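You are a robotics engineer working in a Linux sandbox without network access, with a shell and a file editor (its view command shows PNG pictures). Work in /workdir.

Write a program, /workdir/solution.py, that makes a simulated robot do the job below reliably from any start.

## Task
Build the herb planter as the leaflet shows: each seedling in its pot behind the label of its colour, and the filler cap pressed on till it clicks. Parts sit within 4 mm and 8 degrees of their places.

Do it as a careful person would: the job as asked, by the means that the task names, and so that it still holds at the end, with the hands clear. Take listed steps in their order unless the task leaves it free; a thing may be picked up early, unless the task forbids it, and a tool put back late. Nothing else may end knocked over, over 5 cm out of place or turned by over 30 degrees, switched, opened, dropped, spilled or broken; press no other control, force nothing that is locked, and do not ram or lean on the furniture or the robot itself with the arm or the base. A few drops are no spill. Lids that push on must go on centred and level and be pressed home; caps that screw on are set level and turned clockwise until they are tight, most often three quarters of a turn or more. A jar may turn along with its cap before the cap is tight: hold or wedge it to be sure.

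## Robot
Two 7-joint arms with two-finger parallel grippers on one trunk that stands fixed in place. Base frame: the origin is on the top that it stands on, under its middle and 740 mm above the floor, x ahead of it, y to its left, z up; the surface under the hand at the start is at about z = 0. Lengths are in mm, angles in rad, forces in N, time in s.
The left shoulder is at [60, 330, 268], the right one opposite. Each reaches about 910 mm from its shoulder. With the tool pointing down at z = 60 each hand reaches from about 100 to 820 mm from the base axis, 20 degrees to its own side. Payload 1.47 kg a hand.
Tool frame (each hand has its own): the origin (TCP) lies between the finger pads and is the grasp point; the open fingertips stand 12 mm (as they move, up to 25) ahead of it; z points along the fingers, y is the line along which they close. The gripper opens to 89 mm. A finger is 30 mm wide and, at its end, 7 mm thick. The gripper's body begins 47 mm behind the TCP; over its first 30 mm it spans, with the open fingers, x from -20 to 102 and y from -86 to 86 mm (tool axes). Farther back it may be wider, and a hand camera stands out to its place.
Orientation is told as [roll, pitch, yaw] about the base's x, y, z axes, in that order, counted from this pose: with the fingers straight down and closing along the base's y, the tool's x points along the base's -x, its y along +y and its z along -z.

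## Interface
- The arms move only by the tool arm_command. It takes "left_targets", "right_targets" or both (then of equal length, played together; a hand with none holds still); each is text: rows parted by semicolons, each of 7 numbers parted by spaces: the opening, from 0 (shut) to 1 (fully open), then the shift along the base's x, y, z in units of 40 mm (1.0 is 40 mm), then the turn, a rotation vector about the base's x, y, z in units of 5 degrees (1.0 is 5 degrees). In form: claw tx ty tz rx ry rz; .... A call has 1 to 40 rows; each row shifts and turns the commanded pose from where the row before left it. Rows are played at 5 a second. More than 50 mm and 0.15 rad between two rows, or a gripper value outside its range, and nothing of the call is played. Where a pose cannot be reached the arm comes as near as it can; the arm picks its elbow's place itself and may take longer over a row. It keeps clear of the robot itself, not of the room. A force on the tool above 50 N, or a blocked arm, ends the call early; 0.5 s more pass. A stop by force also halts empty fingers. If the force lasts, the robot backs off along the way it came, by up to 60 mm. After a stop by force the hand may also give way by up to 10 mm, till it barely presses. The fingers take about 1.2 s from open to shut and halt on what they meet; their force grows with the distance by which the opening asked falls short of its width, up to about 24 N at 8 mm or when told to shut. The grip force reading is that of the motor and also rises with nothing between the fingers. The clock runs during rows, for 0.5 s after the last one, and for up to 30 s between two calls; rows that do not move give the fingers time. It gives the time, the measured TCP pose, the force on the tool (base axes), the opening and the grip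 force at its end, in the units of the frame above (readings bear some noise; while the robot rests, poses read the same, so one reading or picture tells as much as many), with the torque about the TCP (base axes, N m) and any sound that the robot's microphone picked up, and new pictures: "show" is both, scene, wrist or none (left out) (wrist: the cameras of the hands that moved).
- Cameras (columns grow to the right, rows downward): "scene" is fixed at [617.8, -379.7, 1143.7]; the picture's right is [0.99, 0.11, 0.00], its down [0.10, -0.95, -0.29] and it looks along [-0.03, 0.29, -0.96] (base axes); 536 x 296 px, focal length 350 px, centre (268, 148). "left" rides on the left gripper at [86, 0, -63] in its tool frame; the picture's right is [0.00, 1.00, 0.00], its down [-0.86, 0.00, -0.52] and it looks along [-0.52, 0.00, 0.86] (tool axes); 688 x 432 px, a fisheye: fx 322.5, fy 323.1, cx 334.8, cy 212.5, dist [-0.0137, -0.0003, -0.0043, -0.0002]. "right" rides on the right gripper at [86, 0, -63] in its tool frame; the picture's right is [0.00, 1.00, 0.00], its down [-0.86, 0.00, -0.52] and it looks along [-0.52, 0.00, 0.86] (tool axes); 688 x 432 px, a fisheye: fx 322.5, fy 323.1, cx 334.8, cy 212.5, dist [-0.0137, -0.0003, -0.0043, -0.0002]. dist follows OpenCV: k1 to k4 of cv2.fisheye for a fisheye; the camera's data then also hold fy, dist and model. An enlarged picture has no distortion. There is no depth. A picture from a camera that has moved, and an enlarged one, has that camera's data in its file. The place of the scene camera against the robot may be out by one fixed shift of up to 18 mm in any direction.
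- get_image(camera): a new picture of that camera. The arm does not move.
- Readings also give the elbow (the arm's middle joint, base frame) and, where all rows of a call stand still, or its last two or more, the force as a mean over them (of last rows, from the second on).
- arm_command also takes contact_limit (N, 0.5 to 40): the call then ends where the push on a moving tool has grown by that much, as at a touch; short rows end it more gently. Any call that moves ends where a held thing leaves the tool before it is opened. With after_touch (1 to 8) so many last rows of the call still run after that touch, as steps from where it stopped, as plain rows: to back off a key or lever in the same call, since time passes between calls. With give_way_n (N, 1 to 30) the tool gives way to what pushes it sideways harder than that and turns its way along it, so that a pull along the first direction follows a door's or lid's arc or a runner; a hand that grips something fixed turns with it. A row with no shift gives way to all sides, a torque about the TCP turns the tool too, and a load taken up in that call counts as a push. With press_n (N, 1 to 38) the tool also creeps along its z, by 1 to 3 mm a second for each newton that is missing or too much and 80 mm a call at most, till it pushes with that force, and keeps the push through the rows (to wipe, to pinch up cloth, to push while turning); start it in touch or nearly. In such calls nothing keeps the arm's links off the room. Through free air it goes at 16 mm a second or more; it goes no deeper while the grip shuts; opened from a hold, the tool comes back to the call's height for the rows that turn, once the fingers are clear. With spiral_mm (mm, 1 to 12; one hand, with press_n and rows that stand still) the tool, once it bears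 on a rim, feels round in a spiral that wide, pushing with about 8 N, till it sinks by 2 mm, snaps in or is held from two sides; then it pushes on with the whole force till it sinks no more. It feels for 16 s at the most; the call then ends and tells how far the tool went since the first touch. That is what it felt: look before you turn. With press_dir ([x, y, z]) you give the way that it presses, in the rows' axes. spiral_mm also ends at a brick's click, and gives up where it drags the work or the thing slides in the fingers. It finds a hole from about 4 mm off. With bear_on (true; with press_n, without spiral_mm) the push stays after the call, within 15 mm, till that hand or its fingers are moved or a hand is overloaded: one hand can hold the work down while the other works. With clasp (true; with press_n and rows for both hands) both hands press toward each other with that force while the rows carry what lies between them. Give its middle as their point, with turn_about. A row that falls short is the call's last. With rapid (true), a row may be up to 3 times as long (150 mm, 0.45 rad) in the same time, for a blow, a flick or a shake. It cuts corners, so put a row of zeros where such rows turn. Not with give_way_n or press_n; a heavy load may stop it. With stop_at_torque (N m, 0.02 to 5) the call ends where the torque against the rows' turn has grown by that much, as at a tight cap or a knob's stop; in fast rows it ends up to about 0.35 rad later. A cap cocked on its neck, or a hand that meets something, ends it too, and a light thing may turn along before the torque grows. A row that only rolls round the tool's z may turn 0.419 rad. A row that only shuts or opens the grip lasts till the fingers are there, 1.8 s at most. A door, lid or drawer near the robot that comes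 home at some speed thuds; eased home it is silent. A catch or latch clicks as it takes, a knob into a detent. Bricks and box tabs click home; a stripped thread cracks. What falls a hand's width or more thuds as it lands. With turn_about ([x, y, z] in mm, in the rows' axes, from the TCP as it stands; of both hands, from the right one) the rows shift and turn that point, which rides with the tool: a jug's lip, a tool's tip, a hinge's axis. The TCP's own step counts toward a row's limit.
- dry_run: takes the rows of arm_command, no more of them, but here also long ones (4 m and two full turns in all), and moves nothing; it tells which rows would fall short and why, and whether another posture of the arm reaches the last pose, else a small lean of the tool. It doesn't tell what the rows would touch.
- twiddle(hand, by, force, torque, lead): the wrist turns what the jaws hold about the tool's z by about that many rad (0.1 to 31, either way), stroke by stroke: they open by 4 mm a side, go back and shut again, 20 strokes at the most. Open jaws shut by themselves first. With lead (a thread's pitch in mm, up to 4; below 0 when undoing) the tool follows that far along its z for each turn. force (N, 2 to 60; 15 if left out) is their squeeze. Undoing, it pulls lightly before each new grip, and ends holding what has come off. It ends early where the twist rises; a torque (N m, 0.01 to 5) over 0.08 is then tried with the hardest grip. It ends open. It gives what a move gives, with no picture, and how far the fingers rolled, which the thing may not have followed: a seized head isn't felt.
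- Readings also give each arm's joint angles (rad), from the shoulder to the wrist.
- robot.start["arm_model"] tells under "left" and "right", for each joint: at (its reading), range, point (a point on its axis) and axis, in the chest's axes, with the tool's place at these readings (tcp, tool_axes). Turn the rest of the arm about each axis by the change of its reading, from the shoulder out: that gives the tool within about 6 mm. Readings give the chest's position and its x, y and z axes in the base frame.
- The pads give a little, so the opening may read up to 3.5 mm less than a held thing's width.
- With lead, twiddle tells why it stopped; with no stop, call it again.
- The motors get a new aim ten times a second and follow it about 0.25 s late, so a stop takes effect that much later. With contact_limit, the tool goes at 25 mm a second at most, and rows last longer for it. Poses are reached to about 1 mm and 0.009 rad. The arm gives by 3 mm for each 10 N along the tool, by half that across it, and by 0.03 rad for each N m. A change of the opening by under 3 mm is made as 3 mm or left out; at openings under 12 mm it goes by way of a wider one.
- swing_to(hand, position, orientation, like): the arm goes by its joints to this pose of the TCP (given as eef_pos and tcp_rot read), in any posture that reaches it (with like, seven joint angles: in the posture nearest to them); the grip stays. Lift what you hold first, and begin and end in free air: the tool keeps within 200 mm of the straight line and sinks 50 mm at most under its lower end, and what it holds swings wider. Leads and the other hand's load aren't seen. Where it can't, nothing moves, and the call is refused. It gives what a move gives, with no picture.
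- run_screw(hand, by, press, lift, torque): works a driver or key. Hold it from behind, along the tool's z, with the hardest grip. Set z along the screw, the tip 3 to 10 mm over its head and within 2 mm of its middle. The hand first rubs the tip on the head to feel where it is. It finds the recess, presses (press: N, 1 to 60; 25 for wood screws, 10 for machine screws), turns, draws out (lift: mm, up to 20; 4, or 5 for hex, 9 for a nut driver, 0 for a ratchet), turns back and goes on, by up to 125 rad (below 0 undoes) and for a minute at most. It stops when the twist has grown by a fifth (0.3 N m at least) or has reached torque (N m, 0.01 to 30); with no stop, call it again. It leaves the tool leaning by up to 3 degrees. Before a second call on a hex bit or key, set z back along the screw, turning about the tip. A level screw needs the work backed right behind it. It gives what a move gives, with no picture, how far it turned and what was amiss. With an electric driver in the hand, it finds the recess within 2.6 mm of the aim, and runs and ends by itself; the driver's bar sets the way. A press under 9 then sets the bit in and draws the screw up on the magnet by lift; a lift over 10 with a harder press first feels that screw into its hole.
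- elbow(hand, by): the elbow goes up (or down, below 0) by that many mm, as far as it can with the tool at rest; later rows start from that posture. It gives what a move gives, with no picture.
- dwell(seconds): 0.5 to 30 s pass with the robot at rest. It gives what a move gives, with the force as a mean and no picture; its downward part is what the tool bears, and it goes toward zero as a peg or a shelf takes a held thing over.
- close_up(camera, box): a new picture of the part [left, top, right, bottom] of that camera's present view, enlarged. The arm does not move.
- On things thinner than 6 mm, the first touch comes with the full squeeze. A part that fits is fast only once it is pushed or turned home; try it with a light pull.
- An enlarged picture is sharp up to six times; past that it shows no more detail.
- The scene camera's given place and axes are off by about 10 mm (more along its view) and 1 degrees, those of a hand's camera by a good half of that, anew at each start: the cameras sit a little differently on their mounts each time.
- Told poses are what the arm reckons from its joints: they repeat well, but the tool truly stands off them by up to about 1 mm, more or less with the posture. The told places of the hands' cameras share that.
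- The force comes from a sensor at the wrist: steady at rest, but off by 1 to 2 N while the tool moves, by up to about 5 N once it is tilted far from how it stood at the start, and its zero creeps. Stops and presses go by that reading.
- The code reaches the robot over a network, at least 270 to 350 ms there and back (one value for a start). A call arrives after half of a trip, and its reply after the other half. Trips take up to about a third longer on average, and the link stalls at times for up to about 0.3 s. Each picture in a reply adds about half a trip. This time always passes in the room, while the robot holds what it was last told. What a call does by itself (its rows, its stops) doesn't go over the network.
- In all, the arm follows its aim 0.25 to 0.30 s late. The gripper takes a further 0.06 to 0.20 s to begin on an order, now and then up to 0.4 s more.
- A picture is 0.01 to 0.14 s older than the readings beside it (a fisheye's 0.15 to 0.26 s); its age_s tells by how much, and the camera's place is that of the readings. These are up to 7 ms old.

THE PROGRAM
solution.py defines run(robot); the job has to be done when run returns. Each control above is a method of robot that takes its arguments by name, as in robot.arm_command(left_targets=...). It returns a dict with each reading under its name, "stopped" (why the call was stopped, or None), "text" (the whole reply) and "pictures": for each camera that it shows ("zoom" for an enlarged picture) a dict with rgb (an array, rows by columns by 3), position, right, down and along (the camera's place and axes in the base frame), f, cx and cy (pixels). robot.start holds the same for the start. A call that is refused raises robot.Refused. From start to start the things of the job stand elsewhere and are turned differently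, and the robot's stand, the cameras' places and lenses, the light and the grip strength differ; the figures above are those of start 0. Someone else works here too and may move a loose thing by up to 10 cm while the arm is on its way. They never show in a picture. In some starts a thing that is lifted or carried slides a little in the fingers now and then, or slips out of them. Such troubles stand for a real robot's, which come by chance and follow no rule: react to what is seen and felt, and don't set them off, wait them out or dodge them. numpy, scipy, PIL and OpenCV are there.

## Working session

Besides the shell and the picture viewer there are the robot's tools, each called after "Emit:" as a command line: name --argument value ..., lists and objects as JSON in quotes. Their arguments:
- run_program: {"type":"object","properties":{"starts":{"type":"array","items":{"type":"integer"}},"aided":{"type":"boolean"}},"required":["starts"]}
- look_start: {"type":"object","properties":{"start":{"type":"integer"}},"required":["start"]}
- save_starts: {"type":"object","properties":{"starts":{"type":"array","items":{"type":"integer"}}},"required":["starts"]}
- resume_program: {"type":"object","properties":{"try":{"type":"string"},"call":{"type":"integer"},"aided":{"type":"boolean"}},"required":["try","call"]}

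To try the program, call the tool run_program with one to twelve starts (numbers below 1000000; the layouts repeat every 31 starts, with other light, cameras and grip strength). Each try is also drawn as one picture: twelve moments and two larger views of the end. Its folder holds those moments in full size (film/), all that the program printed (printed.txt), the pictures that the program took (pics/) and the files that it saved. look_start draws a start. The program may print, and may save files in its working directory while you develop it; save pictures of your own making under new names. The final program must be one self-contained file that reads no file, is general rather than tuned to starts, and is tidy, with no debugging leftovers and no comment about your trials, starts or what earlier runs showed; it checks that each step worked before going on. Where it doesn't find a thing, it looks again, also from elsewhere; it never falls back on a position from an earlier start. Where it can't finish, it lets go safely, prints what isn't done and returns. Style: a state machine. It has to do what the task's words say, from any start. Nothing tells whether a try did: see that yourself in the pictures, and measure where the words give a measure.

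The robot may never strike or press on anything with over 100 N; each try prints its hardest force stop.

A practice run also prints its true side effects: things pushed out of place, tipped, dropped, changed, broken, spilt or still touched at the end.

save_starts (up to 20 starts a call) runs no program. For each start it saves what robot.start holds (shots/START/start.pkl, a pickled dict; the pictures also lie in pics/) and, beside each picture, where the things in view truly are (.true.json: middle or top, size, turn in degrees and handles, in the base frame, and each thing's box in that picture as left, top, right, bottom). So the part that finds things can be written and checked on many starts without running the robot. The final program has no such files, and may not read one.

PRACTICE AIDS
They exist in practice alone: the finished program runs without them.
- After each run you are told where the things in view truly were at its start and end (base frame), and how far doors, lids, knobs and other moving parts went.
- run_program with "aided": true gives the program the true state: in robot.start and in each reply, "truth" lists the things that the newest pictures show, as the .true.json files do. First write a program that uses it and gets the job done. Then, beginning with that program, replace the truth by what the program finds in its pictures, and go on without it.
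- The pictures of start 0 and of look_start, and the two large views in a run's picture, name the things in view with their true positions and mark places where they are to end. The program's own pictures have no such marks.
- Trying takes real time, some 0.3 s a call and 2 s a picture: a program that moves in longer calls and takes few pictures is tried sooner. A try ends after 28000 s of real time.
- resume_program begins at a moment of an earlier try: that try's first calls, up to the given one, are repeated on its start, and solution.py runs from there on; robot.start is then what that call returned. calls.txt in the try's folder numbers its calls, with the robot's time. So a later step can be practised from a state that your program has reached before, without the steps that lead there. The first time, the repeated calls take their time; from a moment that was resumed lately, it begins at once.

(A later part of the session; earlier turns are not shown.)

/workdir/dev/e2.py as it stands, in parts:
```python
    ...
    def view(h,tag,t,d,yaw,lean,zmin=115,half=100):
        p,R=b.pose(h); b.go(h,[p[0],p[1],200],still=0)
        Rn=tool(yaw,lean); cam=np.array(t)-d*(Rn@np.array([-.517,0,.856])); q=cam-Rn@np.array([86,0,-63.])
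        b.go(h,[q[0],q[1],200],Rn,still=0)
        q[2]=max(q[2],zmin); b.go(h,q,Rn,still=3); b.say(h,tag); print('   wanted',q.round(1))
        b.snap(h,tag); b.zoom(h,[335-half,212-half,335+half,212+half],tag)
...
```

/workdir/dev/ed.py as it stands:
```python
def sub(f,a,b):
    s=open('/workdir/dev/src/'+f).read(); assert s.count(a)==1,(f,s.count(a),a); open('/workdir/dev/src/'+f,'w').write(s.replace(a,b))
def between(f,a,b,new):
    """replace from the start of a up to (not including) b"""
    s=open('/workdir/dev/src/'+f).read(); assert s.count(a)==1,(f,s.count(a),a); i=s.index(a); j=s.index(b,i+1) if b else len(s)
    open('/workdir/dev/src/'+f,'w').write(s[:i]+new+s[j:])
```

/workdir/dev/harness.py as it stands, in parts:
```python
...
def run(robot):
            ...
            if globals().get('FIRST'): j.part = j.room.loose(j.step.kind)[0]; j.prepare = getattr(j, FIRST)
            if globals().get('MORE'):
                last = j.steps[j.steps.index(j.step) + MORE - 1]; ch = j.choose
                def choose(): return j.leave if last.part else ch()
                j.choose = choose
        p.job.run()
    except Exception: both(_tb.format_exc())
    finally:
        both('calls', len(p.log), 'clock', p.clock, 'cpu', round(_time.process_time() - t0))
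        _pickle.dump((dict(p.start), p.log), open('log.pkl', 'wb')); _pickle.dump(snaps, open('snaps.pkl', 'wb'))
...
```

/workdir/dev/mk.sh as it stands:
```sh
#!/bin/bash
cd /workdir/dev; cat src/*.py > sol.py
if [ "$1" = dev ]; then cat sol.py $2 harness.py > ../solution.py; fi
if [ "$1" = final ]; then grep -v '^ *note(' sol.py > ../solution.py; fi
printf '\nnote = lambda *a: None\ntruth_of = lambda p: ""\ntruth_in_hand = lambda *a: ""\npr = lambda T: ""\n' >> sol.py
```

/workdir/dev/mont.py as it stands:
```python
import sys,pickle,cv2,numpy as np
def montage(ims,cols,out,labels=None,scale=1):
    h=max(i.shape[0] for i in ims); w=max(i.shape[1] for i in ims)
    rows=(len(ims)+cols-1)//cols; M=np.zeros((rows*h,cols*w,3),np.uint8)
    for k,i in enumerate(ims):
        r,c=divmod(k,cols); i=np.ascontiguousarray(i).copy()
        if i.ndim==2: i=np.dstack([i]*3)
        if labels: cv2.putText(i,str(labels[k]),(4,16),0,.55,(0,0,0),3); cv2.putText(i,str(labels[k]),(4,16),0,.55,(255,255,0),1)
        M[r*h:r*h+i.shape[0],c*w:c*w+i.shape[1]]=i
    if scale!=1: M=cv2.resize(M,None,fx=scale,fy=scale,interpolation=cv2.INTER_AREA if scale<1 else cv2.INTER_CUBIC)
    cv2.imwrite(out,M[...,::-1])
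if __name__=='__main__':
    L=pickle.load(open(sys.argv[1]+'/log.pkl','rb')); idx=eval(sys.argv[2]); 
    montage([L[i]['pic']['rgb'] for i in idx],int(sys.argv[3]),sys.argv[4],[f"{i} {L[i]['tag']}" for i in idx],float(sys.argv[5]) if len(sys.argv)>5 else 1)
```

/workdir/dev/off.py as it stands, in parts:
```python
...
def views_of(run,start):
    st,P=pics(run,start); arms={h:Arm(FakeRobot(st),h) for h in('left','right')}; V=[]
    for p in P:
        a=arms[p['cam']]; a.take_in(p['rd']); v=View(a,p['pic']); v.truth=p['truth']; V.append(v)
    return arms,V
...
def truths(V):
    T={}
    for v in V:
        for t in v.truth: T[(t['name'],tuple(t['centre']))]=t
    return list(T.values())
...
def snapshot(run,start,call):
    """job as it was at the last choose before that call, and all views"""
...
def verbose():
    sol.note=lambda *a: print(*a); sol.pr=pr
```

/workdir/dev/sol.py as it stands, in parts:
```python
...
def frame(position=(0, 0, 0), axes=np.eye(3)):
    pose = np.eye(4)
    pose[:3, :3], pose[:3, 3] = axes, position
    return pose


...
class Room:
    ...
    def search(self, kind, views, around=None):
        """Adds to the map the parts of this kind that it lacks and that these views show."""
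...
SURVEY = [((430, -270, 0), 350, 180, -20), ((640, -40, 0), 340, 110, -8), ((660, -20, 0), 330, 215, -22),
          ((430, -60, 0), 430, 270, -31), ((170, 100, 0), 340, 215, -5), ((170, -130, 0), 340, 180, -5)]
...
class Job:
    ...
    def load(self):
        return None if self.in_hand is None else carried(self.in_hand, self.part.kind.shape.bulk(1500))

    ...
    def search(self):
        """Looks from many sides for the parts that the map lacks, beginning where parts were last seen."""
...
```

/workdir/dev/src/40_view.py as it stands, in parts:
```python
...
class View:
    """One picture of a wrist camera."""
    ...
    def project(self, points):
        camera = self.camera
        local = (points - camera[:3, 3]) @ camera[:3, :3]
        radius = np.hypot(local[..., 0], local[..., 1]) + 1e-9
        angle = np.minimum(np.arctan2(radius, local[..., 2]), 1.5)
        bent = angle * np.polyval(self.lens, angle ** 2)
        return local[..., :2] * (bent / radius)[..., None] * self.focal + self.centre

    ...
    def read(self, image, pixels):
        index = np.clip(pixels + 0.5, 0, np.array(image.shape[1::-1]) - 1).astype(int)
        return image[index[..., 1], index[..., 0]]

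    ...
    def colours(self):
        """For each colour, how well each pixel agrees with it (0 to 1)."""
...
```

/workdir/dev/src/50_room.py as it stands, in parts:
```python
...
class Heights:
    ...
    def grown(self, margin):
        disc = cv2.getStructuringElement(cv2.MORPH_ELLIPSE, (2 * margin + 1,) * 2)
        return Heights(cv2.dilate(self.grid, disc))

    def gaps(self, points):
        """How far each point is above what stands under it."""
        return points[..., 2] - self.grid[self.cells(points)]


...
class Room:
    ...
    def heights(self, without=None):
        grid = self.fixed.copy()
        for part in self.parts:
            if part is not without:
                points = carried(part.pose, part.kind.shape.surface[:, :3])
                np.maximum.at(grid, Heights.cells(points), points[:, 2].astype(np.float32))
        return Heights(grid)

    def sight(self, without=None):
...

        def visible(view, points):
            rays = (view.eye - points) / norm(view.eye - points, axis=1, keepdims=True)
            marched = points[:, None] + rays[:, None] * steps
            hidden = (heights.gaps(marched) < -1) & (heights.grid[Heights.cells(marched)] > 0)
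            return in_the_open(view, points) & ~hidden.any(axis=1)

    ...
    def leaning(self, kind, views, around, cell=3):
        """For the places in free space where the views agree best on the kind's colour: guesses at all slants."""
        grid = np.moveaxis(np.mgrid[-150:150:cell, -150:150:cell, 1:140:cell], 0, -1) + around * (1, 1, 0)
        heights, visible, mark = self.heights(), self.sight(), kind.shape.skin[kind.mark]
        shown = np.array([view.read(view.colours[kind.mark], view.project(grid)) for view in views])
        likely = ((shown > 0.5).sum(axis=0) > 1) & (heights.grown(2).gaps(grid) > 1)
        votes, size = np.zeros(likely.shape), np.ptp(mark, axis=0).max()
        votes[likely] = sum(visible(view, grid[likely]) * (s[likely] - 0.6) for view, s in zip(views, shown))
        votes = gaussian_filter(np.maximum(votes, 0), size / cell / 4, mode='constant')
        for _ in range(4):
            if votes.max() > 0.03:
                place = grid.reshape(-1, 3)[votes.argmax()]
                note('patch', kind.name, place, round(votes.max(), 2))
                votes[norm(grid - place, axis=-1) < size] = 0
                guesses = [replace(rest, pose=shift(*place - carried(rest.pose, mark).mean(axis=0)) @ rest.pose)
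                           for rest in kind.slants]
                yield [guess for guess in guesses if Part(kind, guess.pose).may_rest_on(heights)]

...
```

```bash
cd /workdir/dev; cat src/40_view.py
```

```text
# ---------------------------------------------------------------------------------------------------- pictures

EDGE_BLURS = (1.0, 2.5, 6.0)
STRAY = 0.005       # what it counts against a pose to lie one spread from the guess
CANNOT_TELL = 0.45  # the agreement of a colour that is hidden or too dark
SURE = 0.52         # the score that leaves no doubt of a match


class View:
    """One picture of a wrist camera."""

    def __init__(self, arm, picture, load=None):
        self.arm, self.rgb, self.opening, self.load = arm, picture['rgb'], arm.width, load
        self.focal, self.centre = np.array([picture['f'], picture['fy']]), np.array([picture['cx'], picture['cy']])
        self.lens = np.r_[picture['dist'][::-1], 1]
        axes = Rotation.from_matrix(np.array([picture['right'], picture['down'], picture['along']]).T).as_matrix()
        self.told = frame(picture['position'], axes)
        self.tool = self.told @ inv(CAMERA_MOUNT)

    @property
    def camera(self):
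        return self.told @ self.arm.mount_error

    def forget(self):
        """Drops what was worked out before the camera's mount and colour cast were known."""
        for name in ('clear', 'beyond_load', 'colours', 'edge_maps'):
            self.__dict__.pop(name, None)

    @property
    def eye(self):
        return self.camera[:3, 3]

    def project(self, points):
        camera = self.camera
        local = (points - camera[:3, 3]) @ camera[:3, :3]
        radius = np.hypot(local[..., 0], local[..., 1]) + 1e-9
        angle = np.minimum(np.arctan2(radius, local[..., 2]), 1.5)
        bent = angle * np.polyval(self.lens, angle ** 2)
        return local[..., :2] * (bent / radius)[..., None] * self.focal + self.centre

    def point_at(self, pixel, height):
        """Where the ray through a pixel comes down to this height."""
        offset = (pixel - self.centre) / self.focal
        radius = angle = norm(offset) + 1e-9
        for _ in range(5):
            angle = radius / np.polyval(self.lens, angle ** 2)
        ray = self.camera[:3, :3] @ np.r_[np.sin(angle) * offset / radius, np.cos(angle)]
        return self.eye + (height - self.eye[2]) * ray / min(ray[2], -0.05)

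    def scale_at(self, point):
        """Pixels for each millimetre."""
        return self.focal[0] / norm(point - self.eye)

    def read(self, image, pixels):
        index = np.clip(pixels + 0.5, 0, np.array(image.shape[1::-1]) - 1).astype(int)
        return image[index[..., 1], index[..., 0]]

    @cached_property
    def clear(self):
        """The pixels that show the room, not the lens's rim or the fingers."""
        mask = np.zeros(self.rgb.shape[:2], np.uint8)
        cv2.circle(mask, tuple(self.centre.astype(int).tolist()), int(self.focal[0] * 1.02), 1, -1)
        for piece in finger_pieces(self.opening):
            cv2.fillConvexPoly(mask, self.hull(carried(self.tool, piece)), 0)
        return cv2.erode(mask, np.ones((7, 7), np.uint8), borderValue=0)

    @cached_property
    def beyond_load(self):
        """The clear pixels that the held part doesn't cover."""
        mask = self.clear.copy()
        if self.load is not None:
            cv2.fillConvexPoly(mask, self.hull(carried(self.tool, self.load)), 0)
        return cv2.erode(mask, np.ones((3, 3), np.uint8))

    def hull(self, points):
        return cv2.convexHull(self.project(points).round().astype(np.int32))

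    @cached_property
    def colours(self):
        """For each colour, how well each pixel agrees with it (0 to 1)."""
        balanced = np.clip(cv2.GaussianBlur(self.rgb, (0, 0), 0.7) * self.arm.white_balance / 255, 0, 1)
        hue, saturation, value = cv2.split(cv2.cvtColor(balanced.astype(np.float32), cv2.COLOR_RGB2HSV))

        def within(values, low, high, softness):
            return np.clip(0.5 + np.minimum(values - low, high - values) / softness, 0, 1)

        maps = {}
        for name, (hues, saturations, values) in COLOURS.items():
            middle, half = np.mean(hues), np.ptp(hues) / 2
            agrees = within(abs((hue - middle + 180) % 360 - 180), -9, half + 9 * (half >= 180), 6)
            for channel, (low, high) in ((saturation, saturations), (value, values)):
                agrees = agrees * within(channel, low - (low == 0), high + (high == 1), 0.08)
            maps[name] = (agrees * self.clear).astype(np.float32)
        maps['yellow'][self.rgb[..., 0] > 249] *= CANNOT_TELL  # glaring wood looks yellow too
        maps['glass'] = np.maximum(maps['glass'], 0.25 * self.clear, dtype=np.float32)  # what is in it hides the tint
        maps['teal'] = np.maximum(maps['teal'], CANNOT_TELL * self.clear * (value < 0.14), dtype=np.float32)
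        return maps

    @cached_property
    def edge_maps(self):
        """Thin edges as vectors of twice their normal's angle, blurred by each of EDGE_BLURS."""
        image = cv2.GaussianBlur(self.rgb.astype(np.float32), (0, 0), 0.8)
        dx, dy = cv2.Sobel(image, -1, 1, 0), cv2.Sobel(image, -1, 0, 1)
        thin = cv2.Canny((4 * dx).astype(np.int16), (4 * dy).astype(np.int16), 40, 70, L2gradient=True) > 0
        xx, yy, xy = (dx * dx).sum(2), (dy * dy).sum(2), (dx * dy).sum(2)
        vectors = np.dstack([xx - yy, 2 * xy]) * (thin * self.clear / (xx + yy + 1500))[..., None]
        maps = [cv2.GaussianBlur(vectors.astype(np.float32), (0, 0), blur) * blur * 2.5 for blur in EDGE_BLURS]
        return [m / np.maximum(1, norm(m, axis=2, keepdims=True)) for m in maps]


def blobs(mask):
    """Middle and area (of the convex hull, in pixels) of each patch in a mask."""
    mask = cv2.morphologyEx(mask, cv2.MORPH_CLOSE, np.ones((3, 3), np.uint8))
    for contour in cv2.findContours(mask, cv2.RETR_EXTERNAL, cv2.CHAIN_APPROX_SIMPLE)[0]:
        moments = cv2.moments(cv2.convexHull(contour))
        if moments['m00'] > 12:
            yield np.array([moments['m10'], moments['m01']]) / moments['m00'], moments['m00']


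class Outline:
    """The edges and colours that a view should show of a shape that is near this pose."""

    def __init__(self, view, shape, pose, visible):
        self.view = view
        self.scale = view.scale_at(carried(pose, shape.middle)[0])
        eye = carried(inv(pose), [view.eye])[0]
        edges = shape.edges(eye)
        edges = edges[~shape.hides(edges[:, :3], eye)]
        seen = visible(view, carried(pose, edges[:, :3]))
        self.share = seen.mean() if len(seen) else 0.0
        self.points = edges[seen, :3]
        along = (view.project(carried(pose, self.points + 0.1 * edges[seen, 3:]))
                 - view.project(carried(pose, self.points))) * 10
        self.lengths = np.minimum(norm(along, axis=1) * shape.edge_step, 4) + 1e-9
        angle = np.arctan2(along[:, 0], -along[:, 1])
        self.normals, self.doubled = np.c_[np.cos(angle), np.sin(angle)], np.c_[np.cos(2 * angle), np.sin(2 * angle)]
        self.weight = self.lengths.sum()
        self.skin = {}
        for colour, points in shape.skin.items():
            points = points if colour == 'glass' else points[~shape.hides(points, eye)]
            points = points[visible(view, carried(pose, points))]
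            if len(points) > 8:
                self.skin[colour] = points
        self.targets = self.trust = None

    def edge_score(self, poses, level=0):
        vectors = self.view.read(self.view.edge_maps[level], self.view.project(carried(poses, self.points)))
        return (vectors * self.doubled).sum(-1) @ self.lengths / self.weight

    def colour_score(self, poses):
        scores = [self.view.read(self.view.colours[colour], self.view.project(carried(poses, points))).mean(-1)
                  for colour, points in self.skin.items()]
        return np.prod(scores, axis=0) ** (1 / len(scores)) if scores else CANNOT_TELL

    def snap(self, pose, gate):
        """Finds for each edge point the picture's edge that lies across from it, within about gate pixels."""
        offsets = np.arange(-int(5 * gate + 4), int(5 * gate + 5)) / 2
        pixels = self.view.project(carried(pose, self.points))
        across = pixels[:, None] + self.normals[:, None] * offsets[:, None]
        image, sideways = self.view.rgb.astype(np.float32), self.normals[:, None, ::-1] * (-1, 1)
        profile = sum(cv2.remap(image, (across + k * sideways).astype(np.float32), None, cv2.INTER_CUBIC)
                      for k in (-1, 0, 1)) / 3
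        strength = 2 * norm(gaussian_filter1d(profile, 1.6, axis=1, order=1, mode='nearest'), axis=2)
        before, here, after = strength[:, :-2], strength[:, 1:-1], strength[:, 2:]
        peaks = (here > before) & (here >= after) & (here > 2)
        merit = peaks * np.sqrt(here) * np.exp(-0.5 * (offsets[1:-1] / gate) ** 2)
        best = np.arange(len(merit)), merit.argmax(axis=1)
        fine = (before - after)[best] / np.minimum((before + after - 2 * here)[best], -1e-9) / 4
        offset = offsets[1:-1][best[1]] + np.clip(fine, -0.5, 0.5)
        self.targets = pixels + self.normals * offset[:, None]
        trust = peaks[best] * np.minimum(here[best] / 15, 1) * self.lengths / 25 / (1 + (offset / gate) ** 2)
        self.trust = np.sqrt(trust) / max(0.4, 0.15 * self.scale)

    def misses(self, pose):
        """How far the edge points lie from the edges found for them, weighted by trust."""
        return ((self.view.project(carried(pose, self.points)) - self.targets) * self.normals).sum(1) * self.trust


@dataclass
class Match:
    """A pose of a part, and how well edges and colours agree with it (0 to 1)."""
    pose: np.ndarray
    edges: float = 0.0
    colours: float = 0.0
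    doubt: float = 0.0
    views: int = 0
    faint: bool = False  # glass has faint edges, for which its tint makes up

    @property
    def score(self):
        return 0.7 * self.edges + 0.3 * self.colours - self.doubt

    @property
    def good(self):
        """Whether it may be taken for the part, if that is known to be near."""
        enough = [(0.3, 0.35), (0.48, 0.12)] + [(0.23, 0.52)] * self.faint
        return any(self.edges > edges and self.colours > colours for edges, colours in enough)

    @property
    def plain(self):
        """Whether the pose is exact enough to judge the part's seat by."""
        return self.good and self.edges > (0.36 if self.faint and self.colours > 0.52 else 0.45)

    @property
    def telling(self):
        """Whether it may be taken for a part that could be anywhere."""
        return self.good and self.colours > 0.35 and (self.score > SURE or self.views > 1)


def outlines_of(shape, pose, views, visible):
    outlines = [Outline(view, shape, pose, visible) for view in views]
    return [outline for outline in outlines if len(outline.points) > (15 if outline.share > 0.2 else 50)]


def agreement(outlines, poses, level=0):
    """Edge and colour scores over all outlines; little to be seen gives a low score."""
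    total = sum(outline.weight for outline in outlines) + 10
    return (sum(outline.weight * outline.edge_score(poses, level) for outline in outlines) / total,
            sum(outline.weight * outline.colour_score(poses) for outline in outlines) / total)


def fit(shape, guess, spread, views, visible, axes=np.eye(3), trusted=True):
    """The pose near the guess that agrees best with the views.

    spread tells how far the guess may be off: shifts along the axes and turns about them.
    """
    middle = carried(guess, shape.middle)[0]
    spread, chance = np.array(spread, float), np.random.default_rng(0)

    def poses_at(x):
        poses = np.tile(guess, (len(x), 1, 1))
        turns = Rotation.from_rotvec(x[:, 3:] * spread[3:] @ axes.T, degrees=True).as_matrix()
        poses[:, :3, :3] = turns @ guess[:3, :3]
        poses[:, :3, 3] = turns @ (guess[:3, 3] - middle) + middle + x[:, :3] * spread[:3] @ axes.T
        return poses

    def sample():
        x, scatter, outlines = np.zeros(6), np.eye(6), []
        lever = spread * np.r_[1, 1, 1, [np.radians(norm(shape.size) / 4)] * 3]
        for attempt in range(9):
            if attempt % 3 == 0:
                outlines = outlines_of(shape, poses_at(x[None])[0], views, visible)
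            scale = max([outline.scale for outline in outlines], default=0)
            pixels = np.sqrt(np.diag(scatter) @ lever ** 2 / 3) * scale
            if pixels < 0.8:
                break
            trials = np.vstack([x, chance.multivariate_normal(x, scatter, 150)])
            edges, colours = agreement(outlines, poses_at(trials), np.searchsorted((2.5, 7), pixels))
            best = trials[np.argsort(STRAY * (trials ** 2).sum(1) - edges - 0.6 * colours)[:12]]
            x, scatter = best.mean(0), 0.8 * np.cov(best.T) + 0.2 * scatter
        return x

    def settle(x):
        outlines = []
        for attempt, gate in enumerate((2.5, 2.0, 1.5, 1.2, 1.0, 0.8, 0.8)):
            pose = poses_at(x[None])[0]
            if attempt % 3 == 0:
                outlines = outlines_of(shape, pose, views, visible)
            for outline in outlines:
                outline.snap(pose, gate)
            x = improve(lambda y: np.concatenate([y] + [o.misses(poses_at(y[None])[0]) for o in outlines]), x)
        pose = poses_at(x[None])[0]
        return Match(pose, *agreement(outlines, pose), STRAY * x @ x, len(outlines), 'glass' in shape.skin)

    starts = [np.zeros(6)] * trusted + [sample()]
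    return max(map(settle, starts), key=lambda match: match.score)


def white_balance(pixels):
    """The gains that make these pixels grey, leaving out dark and glaring ones."""
    pixels = pixels[(pixels.min(axis=1) > 140) & (pixels.max(axis=1) < 246)].astype(float)
    return 1 / np.median(pixels / pixels.mean(axis=1, keepdims=True), axis=0) if len(pixels) > 30 else np.ones(3)


def improve(residuals, x):
    """One Gauss-Newton step."""
    here = residuals(x)
    slopes = np.array([residuals(x + 1e-4 * unit) - here for unit in np.eye(len(x))]).T / 1e-4
    return x - np.linalg.lstsq(slopes, here, rcond=None)[0]


def calibrate(arm, shape, seen, visible):
    """Finds how the camera truly sits on its mount from views of one part, given with the pose that each showed."""
    outlines, poses = [Outline(view, shape, pose, visible) for view, pose in seen.items()], list(seen.values())
    for outline, pose in zip(outlines, poses):
        outline.snap(pose, 1.0)
    mount_error, x = arm.mount_error, np.zeros(12)

    def apply(y):
        arm.mount_error = mount_error @ shift(*y[:3]) @ spin(*y[3:6])
        return poses[-1] @ shift(*y[6:9]) @ spin(*y[9:])

    def residuals(y):
        pose = apply(y)
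        return np.concatenate([y[:3] / 4, y[3:6] / 0.5] + [outline.misses(pose) for outline in outlines])

    for gate in (None, None, 1.5, 1.0, 0.8):
        for outline in outlines if gate else ():
            outline.snap(apply(x), gate)
        x = improve(residuals, x)
    pose = apply(x)
    return Match(pose, *agreement(outlines, pose))
```

```bash
cd /workdir/dev; cat src/20_arm.py; cat src/35_parts.py; cat /workdir/runs/027_start25/pics/101_right.json; grep calibrated /workdir/runs/027_start25/trace.txt
```

```text
# ---------------------------------------------------------------------------------------------------- the arms

FULL_OPENING = 89.0
WRIST_BEHIND_TCP = 270.0
HAND_DOWN = np.diag([-1.0, 1.0, -1.0, 1.0])
CAMERA_MOUNT = shift(86, 0, -63) @ spin(y=-31.14) @ spin(z=90)


def tool_pose(position, yaw, lean=0.0):
    """The hand pointing down, turned by yaw; a positive lean lowers its camera."""
    return frame(position) @ spin(z=yaw) @ spin(y=-lean) @ HAND_DOWN


def aimed_at(target, reach, yaw, lean):
    """The pose of the hand from which its camera looks at the target from that far."""
    camera = tool_pose((0, 0, 0), yaw, lean) @ CAMERA_MOUNT
    return tool_pose(np.array(target) - reach * camera[:3, 2] - camera[:3, 3], yaw, lean)


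def fingertip(opening):
    """How far the fingertips stand ahead of the TCP."""
    return np.interp(opening, (0, 15, 30, 45, 60, 89), (24.6, 25.3, 25.0, 23.5, 21.2, 12.4))


def finger_pieces(opening):
    """Pads, ribs and links of both fingers, as point sets in the tool frame."""
    tip, half = fingertip(opening), opening / 2
    one = [box_surface((-16, half, tip - 40), (16, half + 7, tip), 4),
           box_surface((-8, half + 7, tip - 40), (8, half + 12, tip - 8), 5),
           box_surface((-16, half, -50), (16, half + 26, tip - 40), 8),
           box_surface((-16, 0, -77), (16, half + 43, -42), 10)]
    return one + [piece * (1, -1, 1) for piece in one]


def hand_points(*openings):
    body = [box_surface((-20, -50, -105), (104, 50, -47), 12), box_surface((-48, -62, -200), (48, 62, -77), 16),
            box_surface((-62, -62, -330), (62, 62, -200), 22)]
    return np.vstack(body + [piece for opening in openings for piece in finger_pieces(opening)])


class Arm:
    """One arm with its gripper and wrist camera."""

    def __init__(self, robot, side):
        self.robot, self.side, self.sounds = robot, side, []
        self.slipped = False  # whether a move has ended because the held thing left the fingers
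        self.take_in(robot.start)
        chest = frame(robot.start['chest position'], np.array(robot.start['chest axes']).T)
        self.shoulder = carried(chest, robot.start['arm_model'][side]['point'])[1]
        self.asked = min(self.width, FULL_OPENING)
        self.mount_error, self.white_balance = np.eye(4), np.ones(3)

    def take_in(self, reading):
        axes = Rotation.from_euler('xyz', reading[self.side + '_tcp_rot']).as_matrix()
        self.reading, self.pose = reading, frame(reading[self.side + '_eef_pos'], axes) @ HAND_DOWN
        if reading.get('heard'):
            self.sounds.append(str(reading['heard']))

    @property
    def width(self):
        return self.reading[self.side + '_gripper_width']

    @property
    def squeeze(self):
        return self.reading[self.side + '_grip_force']

    def posture(self, pose):
        """The wrist's distance and bearing from the shoulder, and the tool's twist (0 to 360) against that bearing."""
        wrist = pose[:3, 3] - WRIST_BEHIND_TCP * pose[:3, 2] - self.shoulder
        bearing = np.degrees(np.arctan2(wrist[1], wrist[0]))
        return norm(wrist), bearing, (yaw_of(pose @ HAND_DOWN) - bearing) % 360

    def strain(self, pose):
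        """0 for a comfortable pose, growing toward the ends of the arm's reach and the wrist's roll."""
        reach, _, twist = self.posture(pose)
        if not (215 < reach < 712 and 14 < twist < 346):
            return np.inf
        return max(0, reach - 660) / 15 + max(0, 300 - reach) / 30 + (abs(twist - 180) / 150) ** 4

    def track(self, start, goal):
        """Poses on the straight way from start to goal, with the wrist rolling the way round that it can."""
        ends = []
        for pose in (start, goal):
            yaw = sum(self.posture(pose)[1:])
            ends.append(np.r_[pose[:3, 3], yaw, turn_between(HAND_DOWN, spin(z=-yaw) @ pose)])
        change = ends[1] - ends[0]
        count = int(max(norm(change[:3]) / 30, (abs(change[3]) + norm(change[4:])) / 7)) + 2
        return [frame(e[:3]) @ spin(z=e[3]) @ spin(*e[4:]) @ HAND_DOWN for e in np.linspace(*ends, count)]

    def rows(self, poses, step=40.0, turn_step=8.0):
        """Rows of arm_command through these poses; a repeated pose gives a row that stands still."""
        rows = []
        for start, goal in zip(poses, poses[1:]):
            move, turn = goal[:3, 3] - start[:3, 3], turn_between(start, goal)
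            count = int(max(norm(move) / step, norm(turn) / turn_step)) + 1
            row = np.r_[self.asked / FULL_OPENING, move / count / 40, turn / count / 5]
            rows += [' '.join(f'{value:.5f}' for value in row)] * count
        return rows

    def play(self, rows, **options):
        """Plays the rows; tells why they were stopped, or None."""
        for first in range(0, len(rows), 40):
            targets = {self.side + '_targets': '; '.join(rows[first:first + 40])}
            self.take_in(self.robot.arm_command(**targets, **options))
            if self.reading['stopped']:
                self.slipped |= 'left the tool' in self.reading['stopped']
                return self.reading['stopped']
        return None

    def follow(self, poses, step=40.0, **options):
        return self.play(self.rows([self.pose, *poses], step), **options)

    def set_opening(self, opening):
        self.asked = float(np.clip(opening, 0, FULL_OPENING))
        self.follow([self.pose] * 2)

    def can_follow(self, poses):
        """Whether the arm can go through these poses from where it is."""
        poses = [self.pose, *poses]
        sparse = poses[::len(poses) // 36 + 1] + poses[-1:]
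        try:
            reply = self.robot.dry_run(**{self.side + '_targets': '; '.join(self.rows(sparse, 1000, 170))})
        except self.robot.Refused:
            return False
        return 'every row is in reach' in reply['text']

    def swing_to(self, pose, swivel=0.0):
        """Goes by the joints to this pose, elbow up and wrist in the middle of its roll; swivel turns the shoulder."""
        _, bearing, twist = self.posture(pose)
        sign = 1 if self.side == 'right' else -1
        like = np.radians([sign * bearing + swivel, 0, -swivel, 100, 0, 80, sign * (180 - twist)])
        orientation = Rotation.from_matrix((pose @ HAND_DOWN)[:3, :3]).as_euler('xyz')
        self.take_in(self.robot.swing_to(hand=self.side, position=pose[:3, 3].tolist(),
                                         orientation=orientation.tolist(), like=like.tolist()))

    def push_down(self, force, **options):
        self.follow([self.pose] * 5, press_n=force, press_dir=[0, 0, -1], **options)

    def picture(self):
        return self.robot.get_image(camera=self.side)['pictures'][self.side]


# ---------------------------------------------------------------------------------------------------- the parts

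HERBS = {'green': -95, 'purple': -25, 'yellow': 45}  # the leaflet's order, with each herb's place along the deck
POT_ROW, LABEL_ROW = 14, -37
FILLER, GAUGE_HOLE = (104, -22), (104, 26)
LEDGE, RIM, DECK_TOP = 42.0, 48.6, 6.0
LEANS = (0, 10, -10, 20, -20, 30, -30, 45, -45)
SIDE_LEANS = (45, -45, 60, -60, 90, -90, 115, -115, 135, -135)


def trough_shape():
    shape = Shape(272, 112, RIM).block('teal', 272, 112, 0, RIM)
    shape.block('air', 260, 100, LEDGE, RIM, edges=('bottom', 'top'))
    shape.block('air', 250, 90, 4, LEDGE, edges=('top',))
    return shape.block('plain', 250, 90, 0, 4, edges=())


def deck_shape():
    shape = Shape(258, 98, 20).block('white', 258, 98, 0, DECK_TOP)
    for x in HERBS.values():
        shape.turned('air', [(21, 0), (21, DECK_TOP)], x, POT_ROW)
        shape.block('plain', 19, 10, DECK_TOP, 20, x, LABEL_ROW, edges=('top',))
        shape.block('air', 13, 4, 0, 20, x, LABEL_ROW, edges=('top',))
    for place, outer, inner in ((FILLER, 11.7, 8.8), (GAUGE_HOLE, 8.6, 5.5)):
        shape.turned('plain', [(outer, DECK_TOP), (outer, 18.4)], *place)
        shape.turned('air', [(inner, 0), (inner, 17.4), (inner + 1, 18.4)], *place, rounded=(0, 2))
    return shape


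def seated_deck_shape():
    """The deck with the trough's rim round it, which shows even where the deck's own outline glares."""
    return deck_shape().block('air', 272, 112, RIM - LEDGE, RIM - LEDGE, edges=('top',))


def pot_shape():
    shape = Shape(49, 49, 40).turned('clay', [(18, 0), (20, 2), (20, 26), (24.5, 26), (24.5, 40)], rounded=(0, 2))
    return shape.turned('air', [(17, 4), (17, 38), (19, 40)], rounded=(0,))


def seedling_shape(colour):
    shape = Shape(32, 32, 68).turned('soil', [(13.5, 0), (16, 12), (16, 44.5), (14.5, 46)], rounded=(1, 3))
    return shape.turned(colour, [(3, 50), (10, 55), (11, 61), (7, 67)], edged=False)


def cloche_shape():
    shape = Shape(56, 56, 80).turned('glass', [(28, 0), (28, 52), (22, 61), (7, 66)], rounded=(2, 3))
    return shape.turned('teal', [(7, 66), (7, 78), (5, 80)], rounded=(2,))


def label_shape(colour):
    shape = Shape(38, 6, 42).block('plain', 12, 3, 0.7, 24.7, edges=('bottom', 'upright'))
    return shape.block(colour, 37.8, 5.6, 24.7, 42)


def gauge_shape():
    shape = Shape(15, 15, 76).turned('plain', [(5, 0.5), (5, 40)], rounded=(1,))
    shape.turned('pale', [(7.5, 40), (7.5, 75)])
    return shape.turned('red', [(7.5, 42), (7.5, 54)])


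def cap_shape():
    shape = Shape(26, 26, 19).turned('blue', [(6.8, 0), (8.3, 1.5), (8.3, 8)], rounded=(1, 2))
    return shape.turned('blue', [(13, 8), (13, 16.5), (10.5, 19)], rounded=(2,))


@dataclass
class Grip:
    """A way to hold a part: the tool's pose in the part's frame, the part's width there, and the jaws' openings."""
    pose: np.ndarray
    width: float
    wide: float
    shut: float
    slack: float  # how far short of this pose the fingers still hold
    cost: float


def grips(width, floor, slack, waists=(), depth=12.0, place=np.eye(4), leans=LEANS, play=16.0, squeeze=None, cost=0.0):
    """Grips across this width, leaning about the line along which the fingers close.

    From above, the fingers come down to the part's height floor. A part that lies on its side they hold at one of
    the heights waists, reaching past its axis by depth. Without a squeeze they are told to shut.
    """
    tips = []
    for lean in leans:
        sin = np.sin(np.radians(lean))
        tips.append((lean, 10 * sin, floor + 14 * abs(sin), slack, cost))
    for waist, lean in product(waists, SIDE_LEANS):
        sin, cos = np.sin(np.radians(lean)), np.cos(np.radians(lean))
        x, z = np.sign(sin) * (depth - 14 * abs(cos)), waist - 11 * abs(sin) * np.sign(round(cos, 3))
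        tips.append((lean, x, z, max(2.5, depth - 4), cost + 1))
    return [Grip(place @ tool_pose((x, 0, z), 0, lean) @ shift(z=-fingertip(width)), width, width + play,
                 width - squeeze if squeeze else 0.0, *others) for lean, x, z, *others in tips]


@dataclass
class Rest:
    """A way in which a part may stand or lie, how far a guess at it may be off, and how unlikely it is."""
    pose: np.ndarray
    spread: tuple
    doubt: float
    bias: float = 0.0  # how much nearer to its foot its patch of colour is centred than when it stands


def rests(shape, tipped, yaws=(0,), sway=0.7, doubt=0.0, bias=0.0):
    centred = tipped @ shift(z=-shape.size[2] / 2)
    pose = shift(z=-carried(centred, shape.bulk(3000))[:, 2].min()) @ centred
    off = 3 + 0.025 * shape.size[0]
    turn = np.ptp(yaws) / len(yaws) / 2 + 0.01
    return [Rest(spin(z=yaw) @ pose, (off, off, 5, sway, sway, turn), doubt, bias) for yaw in yaws]


@dataclass(eq=False)
class Kind:
    """A sort of part. mark is the colour by which it is found; turns are the yaws that leave it looking the same."""
    name: str
    shape: Shape
    mark: str
    turns: range
    grips: list
    rests: list
    count: int = 1
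    stands: bool = True  # whether it stays upright on a bare top

    @cached_property
    def slants(self):
        """All the ways in which it may lean on something."""
        rolls = range(0, 180, 30) if len(self.turns) == 2 else (0,)
        return [Rest(spin(z=yaw) @ spin(y=tilt) @ spin(z=roll), (4, 4, 4, 7, 7, 7), 0.06)
                for tilt in range(0, 181, 20)
                for yaw in np.linspace(0, 360, 1 + int(18 * np.sin(np.radians(tilt))), endpoint=False)
                for roll in rolls]

    def settled(self, pose):
        """The pose nearest to this one in which the part rests on the table, with its middle over the same spot."""
        ups = [((pose @ spin(z=turn))[:3, :3] @ row[:3], row[3])
               for row in np.unique([rest.pose[2] for rest in self.rests], axis=0) for turn in self.turns]
        up, height = max(ups, key=lambda pair: pair[0][2])
        turned = frame(axes=Rotation.align_vectors([(0, 0, 1)], [up])[0].as_matrix() @ pose[:3, :3])
        return shift(*(carried(pose - turned, self.shape.middle))[0, :2], height) @ turned

    def nearest_turn(self, pose, other):
        """Of the poses that look the same as this one, that which is turned least from the other."""
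        return min((pose @ spin(z=turn) for turn in self.turns), key=lambda turned: norm(turn_between(turned, other)))


def catalogue():
    half, full, flip = range(0, 180, 15), range(0, 360, 15), range(0, 360, 180)

    def round_kind(name, shape, mark, holds, tipped, **others):
        poses = rests(shape, spin()) + rests(shape, spin(), sway=8, doubt=0.03)
        for tip in tipped:
            poses += rests(shape, spin(y=tip), full[::2] if tip < 180 else (0,), sway=2, doubt=0.05)
        return Kind(name, shape, mark, full, holds, poses, **others)

    trough, deck = trough_shape(), deck_shape()
    wall, web = shift(y=-50.5), shift((HERBS['purple'] + HERBS['yellow']) / 2, POT_ROW)
    by_wall = [grip for yaw in flip for grip in grips(11, 8, 8, place=wall @ spin(z=yaw), leans=(0,), play=25)]
    by_web = [grip for yaw in (90, 270) for grip in grips(28, -5, 7, place=web @ spin(z=yaw), leans=(0,), play=30)]
    by_knob_or_glass = grips(14, 66, 4, play=20) + grips(56, 32, 8, (36, 14), cost=1.0)
    kinds = [Kind('trough', trough, 'teal', flip, by_wall, rests(trough, spin(), half, sway=2.5)),
             Kind('deck', deck, 'white', range(1), by_web, []),
             round_kind('pot', pot_shape(), 'clay', grips(49, 28.5, 4, (33,)), (80, 180), count=3),
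             round_kind('cloche', cloche_shape(), 'teal', by_knob_or_glass, (90, 106, 134), count=3),
             round_kind('gauge', gauge_shape(), 'red', grips(15, 54, 8, (60,), 6, play=20), (90,), stands=False),
             round_kind('cap', cap_shape(), 'blue', grips(26, 9.3, 3, (13,), 9), (54, 90, 180))]
    gently = grips(32, 34, 5, (32, 18), squeeze=3.0)
    by_sides = grips(38, 27, 6, (33, 43), 2, place=spin(z=90))
    by_faces = grips(5.6, 29, 4, (33,), -4, play=14, cost=2.0)
    lying = shift(z=21.3) @ spin(x=90)
    by_ends = [grip for yaw in flip for grip in grips(41.3, -2, 1.2, place=lying @ spin(z=yaw), cost=1.0)]
    for colour in HERBS:
        seedling, label = seedling_shape(colour), label_shape(colour)
        poses = rests(label, spin(), half) + rests(label, spin(x=90), full, sway=2, doubt=0.05, bias=7)
        kinds += [round_kind(colour + ' seedling', seedling, colour, gently, (90,)),
                  Kind(colour + ' label', label, colour, flip, by_sides + by_faces + by_ends, poses, stands=False)]
    return {kind.name: kind for kind in kinds}


@dataclass(eq=False)
class Step:
    """One part of the leaflet: its seat in the frame of what carries it, and how deep that lies under its mouth."""
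    kind: Kind
    carrier: Kind
    seat: np.ndarray
    depth: float
    part: 'Part' = None
    tries: int = 0
    inspected: bool = False
    failed: tuple = ()  # poses of the hand in which a grip came to nothing


def leaflet(kinds):
    deck = kinds['deck']
    steps = [Step(kinds['trough'], None, np.eye(4), 0), Step(deck, kinds['trough'], shift(z=LEDGE), RIM - LEDGE)]
    steps += [Step(kinds['pot'], deck, shift(x, POT_ROW, -20), 26) for x in HERBS.values()]
    steps += [Step(kinds[colour + ' seedling'], deck, shift(x, POT_ROW, -16), 36) for colour, x in HERBS.items()]
    steps += [Step(kinds['cloche'], deck, shift(x, POT_ROW, DECK_TOP), 14) for x in HERBS.values()]
    steps += [Step(kinds[colour + ' label'], deck, shift(x, LABEL_ROW, DECK_TOP), 14) for colour, x in HERBS.items()]
    steps += [Step(kinds['gauge'], deck, shift(*GAUGE_HOLE, -21.7), 40)]
    return steps + [Step(kinds['cap'], deck, shift(*FILLER, 10.4), 9)]

{"position": [453.7, 71.8, 269.5], "right": [0.9845, -0.1751, 0.0015], "down": [-0.1578, -0.8837, 0.4407], "along": [-0.076, -0.4341, -0.8977], "f": 322.5, "cx": 334.8, "cy": 212.5, "fy": 323.1, "dist": [-0.0137, -0.0003, -0.0043, -0.0002], "model": "fisheye", "age_s": 0.182}[ 41   77s p11] calibrated (430.5 40.4 22.1) r(0.1 -0.1 -0.0) 0.68 mount (7.9 2.2 -3.7) r(-0.1 0.3 -0.0) [0.97 1.   1.03] mat (436.5 -271.1 0.0) r(0.0 0.0 -0.5)
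```

```bash
cd /workdir/dev; grep -n "search cloche" /workdir/runs/026_start25/trace.txt | cut -c1-250 | head; cat > t40.py <<'E'
from off import *
arms,V=views_of(26,25)
for t in truths(V[:11]):
    if 'cloche' in t['name'] or 'pot' in t['name']: print(t['name'],t['centre'],t['tilt'],t['yaw'])
E
python3 t40.py; cat logs.py | head -40
```

```text
10:[ 41   76s p11] search cloche 3 11 [(array([ 158., -218.,   40.]), 1, np.float64(0.56))]
26:[ 50  124s p14] search cloche 2 3 []
31:[ 59  153s p17] search cloche 2 3 []
36:[ 68  174s p20] search cloche 2 3 []
41:[ 78  200s p23] search cloche 2 3 []
46:[ 87  227s p26] search cloche 2 3 [(array([ 39., 139.,  45.]), 10, np.float64(0.48))]
51:[ 96  252s p29] search cloche 1 3 []
56:[108  286s p33] search cloche 1 4 []
61:[122  321s p37] search cloche 1 4 []
66:[132  352s p40] search cloche 1 3 []
clay herb pot [225.0, 71.0, 30.0] 0 0.0
herb cloche [125.0, 186.0, 30.0] 106 134.0
clay herb pot [225.0, -24.0, 30.0] 0 0.0
herb cloche [38.0, 139.0, 44.0] 11 176.0
clay herb pot [225.0, -119.0, 30.0] 0 0.0
herb cloche [158.0, -218.0, 40.0] 0 -20.0
import pickle,glob,cv2,numpy as np,sys
sys.path.insert(0,'/workdir/dev')
from mont import montage
def load(run,start):
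    st,log=pickle.load(open(glob.glob(f'/workdir/runs/{run:03d}_start{start}/log.pkl')[0],'rb'))
    return st,log
def decode(p): return dict(p,rgb=cv2.imdecode(p['rgb'],1))
def pics(run,start):
    st,log=load(run,start); out=[]; rd=st
    for i,(n,k,r) in enumerate(log):
        if 'clock' in r and 'right_eef_pos' in r: rd=r
        for c,p in (r.get('pictures') or {}).items(): out.append(dict(call=i,cam=c,pic=decode(p),rd=rd,truth=r.get('truth')))
    return st,out
if __name__=='__main__':
    st,P=pics(int(sys.argv[1]),int(sys.argv[2])); idx=eval(sys.argv[3])
    montage([P[i]['pic']['rgb'] for i in idx],int(sys.argv[4]),'/tmp/m1.png',list(idx),float(sys.argv[5]) if len(sys.argv)>5 else 1)
```

View /workdir/runs/027_start25/film.png

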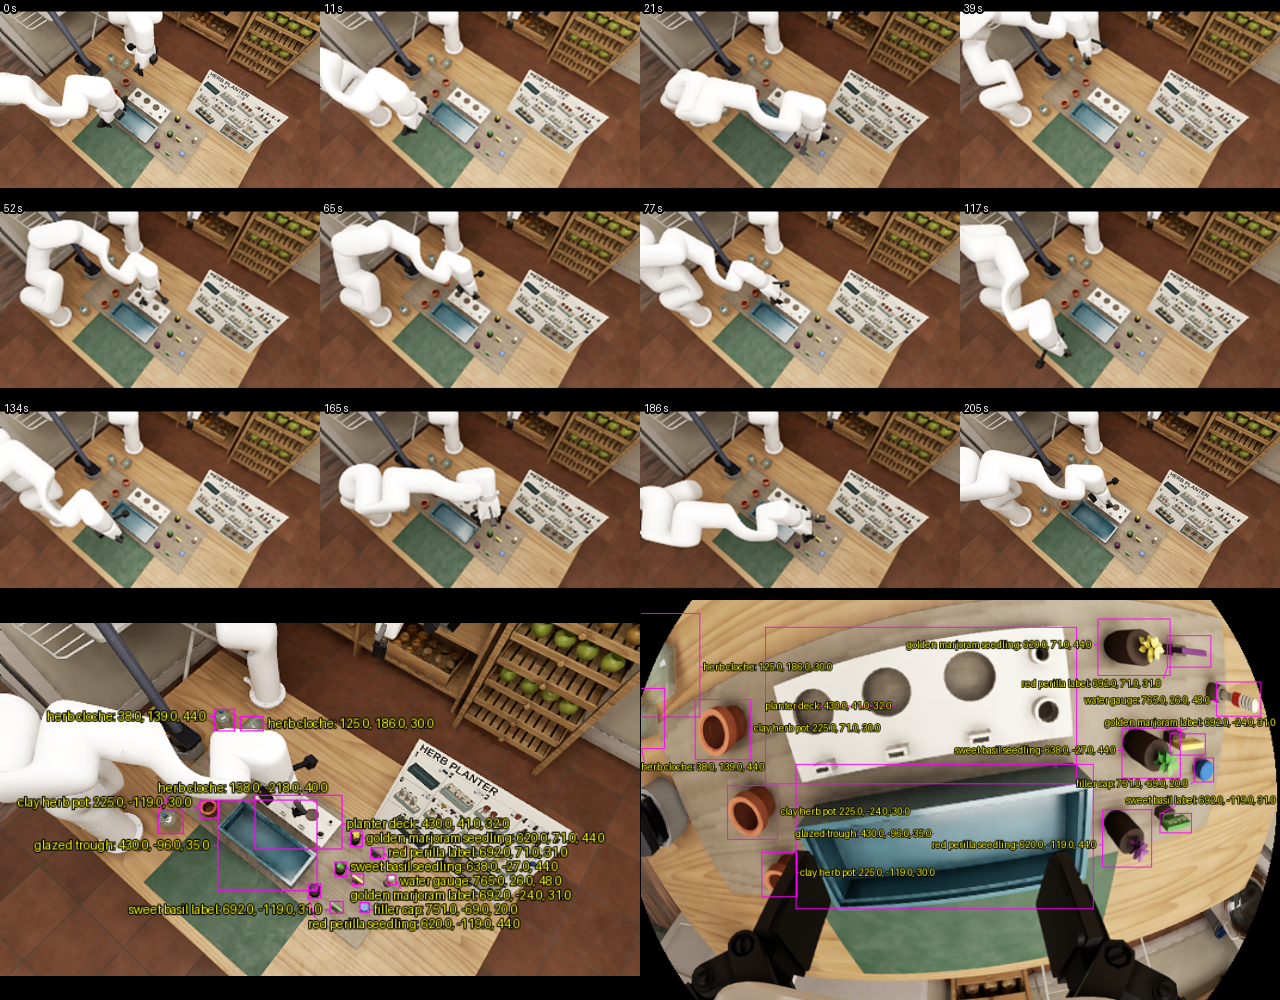

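```bash
cd /workdir/dev; ./mk.sh; cat > t41.py <<'E'
from off import *
import resource, json, glob
from PIL import Image
j,V=snapshot(26,25,45)
j.arm.mount_error=frame((7.9,2.2,-3.7),Rotation.from_euler('xyz',(-0.1,0.3,0),degrees=True).as_matrix())
W=[]
for f in sorted(glob.glob('/workdir/runs/027_start25/pics/*_right.json'))[1:]:
    p=json.load(open(f)); p['rgb']=np.array(Image.open(f[:-4]+'png').convert('RGB')); W.append(View(j.arm,p))
print(len(W),[p.kind.name for p in j.room.parts])
verbose()
for views,t in ((W[11:14],SURVEY[0][0]),(W[20:23],SURVEY[3][0])):
    t0=time.process_time()
    j.room.search(j.kinds['cloche'],views,np.array(t))
    print('cpu',time.process_time()-t0,'MB',resource.getrusage(resource.RUSAGE_SELF).ru_maxrss/1024)
E
python3 t41.py
```

```text
23 ['deck', 'trough', 'pot', 'pot', 'pot', 'cloche', 'gauge', 'cap', 'green seedling', 'green label', 'purple seedling', 'purple label', 'yellow seedling', 'yellow label']
patch cloche [ 523 -132  106] 1.05
patch cloche [ 418 -126  103] 0.98
patch cloche [ 310 -144   64] 0.93
patch cloche [ 406 -126   46] 0.9
search cloche 2 3 []
cpu 8.128764866 MB 727.4140625
patch cloche [325 -99  31] 1.2
patch cloche [337 -93  34] 1.2
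patch cloche [ 349 -102   31] 1.2
patch cloche [349 -90  40] 1.2
search cloche 2 3 []
cpu 7.36832592 MB 973.0
```

```bash
cd /workdir/dev; cp -r src src_v5; cat > /tmp/e.py <<'E'
from ed import *
sub('50_room.py','''        def visible(view, points):
            rays =''','''        def visible(view, points):
            if len(points) > 4000:
                return np.concatenate([visible(view, half) for half in np.array_split(points, 2)])
            rays =''')
sub('50_room.py','''        shown = np.array([view.read(view.colours[kind.mark], view.project(grid)) for view in views])
        likely = ((shown > 0.5).sum(axis=0) > 1) & (heights.grown(2).gaps(grid) > 1)
''','''        shown = np.array([view.read(view.colours[kind.mark], view.project(grid)) for view in views])
        strange = np.any([view.read(self.strange(view, kind.mark), view.project(grid)) for view in views], axis=0)
        likely = strange & ((shown > 0.5).sum(axis=0) > 1) & (heights.grown(2).gaps(grid) > 1)
''')
E
PYTHONPATH=. python3 /tmp/e.py; ./mk.sh; python3 t41.py
sed -i "s/'cpu', round(_time.process_time() - t0))/'cpu', round(_time.process_time() - t0), 'MB', __import__('resource').getrusage(0).ru_maxrss \/\/ 1024, 'limits', [__import__('resource').getrlimit(i) for i in (0, 2, 9)])/" harness.py; grep -n "'cpu'" harness.py
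```

```text
23 ['deck', 'trough', 'pot', 'pot', 'pot', 'cloche', 'gauge', 'cap', 'green seedling', 'green label', 'purple seedling', 'purple label', 'yellow seedling', 'yellow label']
patch cloche [ 418 -126  103] 0.97
patch cloche [ 406 -126   46] 0.9
patch cloche [ 415 -126   88] 0.9
patch cloche [ 376 -132   67] 0.8
search cloche 2 3 []
cpu 7.469119602999999 MB 664.4609375
patch cloche [ 343 -102   31] 1.2
patch cloche [343 -87  31] 1.2
patch cloche [349 -90  43] 1.2
patch cloche [ 358 -102   31] 1.2
search cloche 2 3 []
cpu 5.685150264000001 MB 737.7734375
77:        both('calls', len(p.log), 'clock', p.clock, 'cpu', round(_time.process_time() - t0), 'MB', __import__('resource').getrusage(0).ru_maxrss // 1024, 'limits', [__import__('resource').getrlimit(i) for i in (0, 2, 9)])
```

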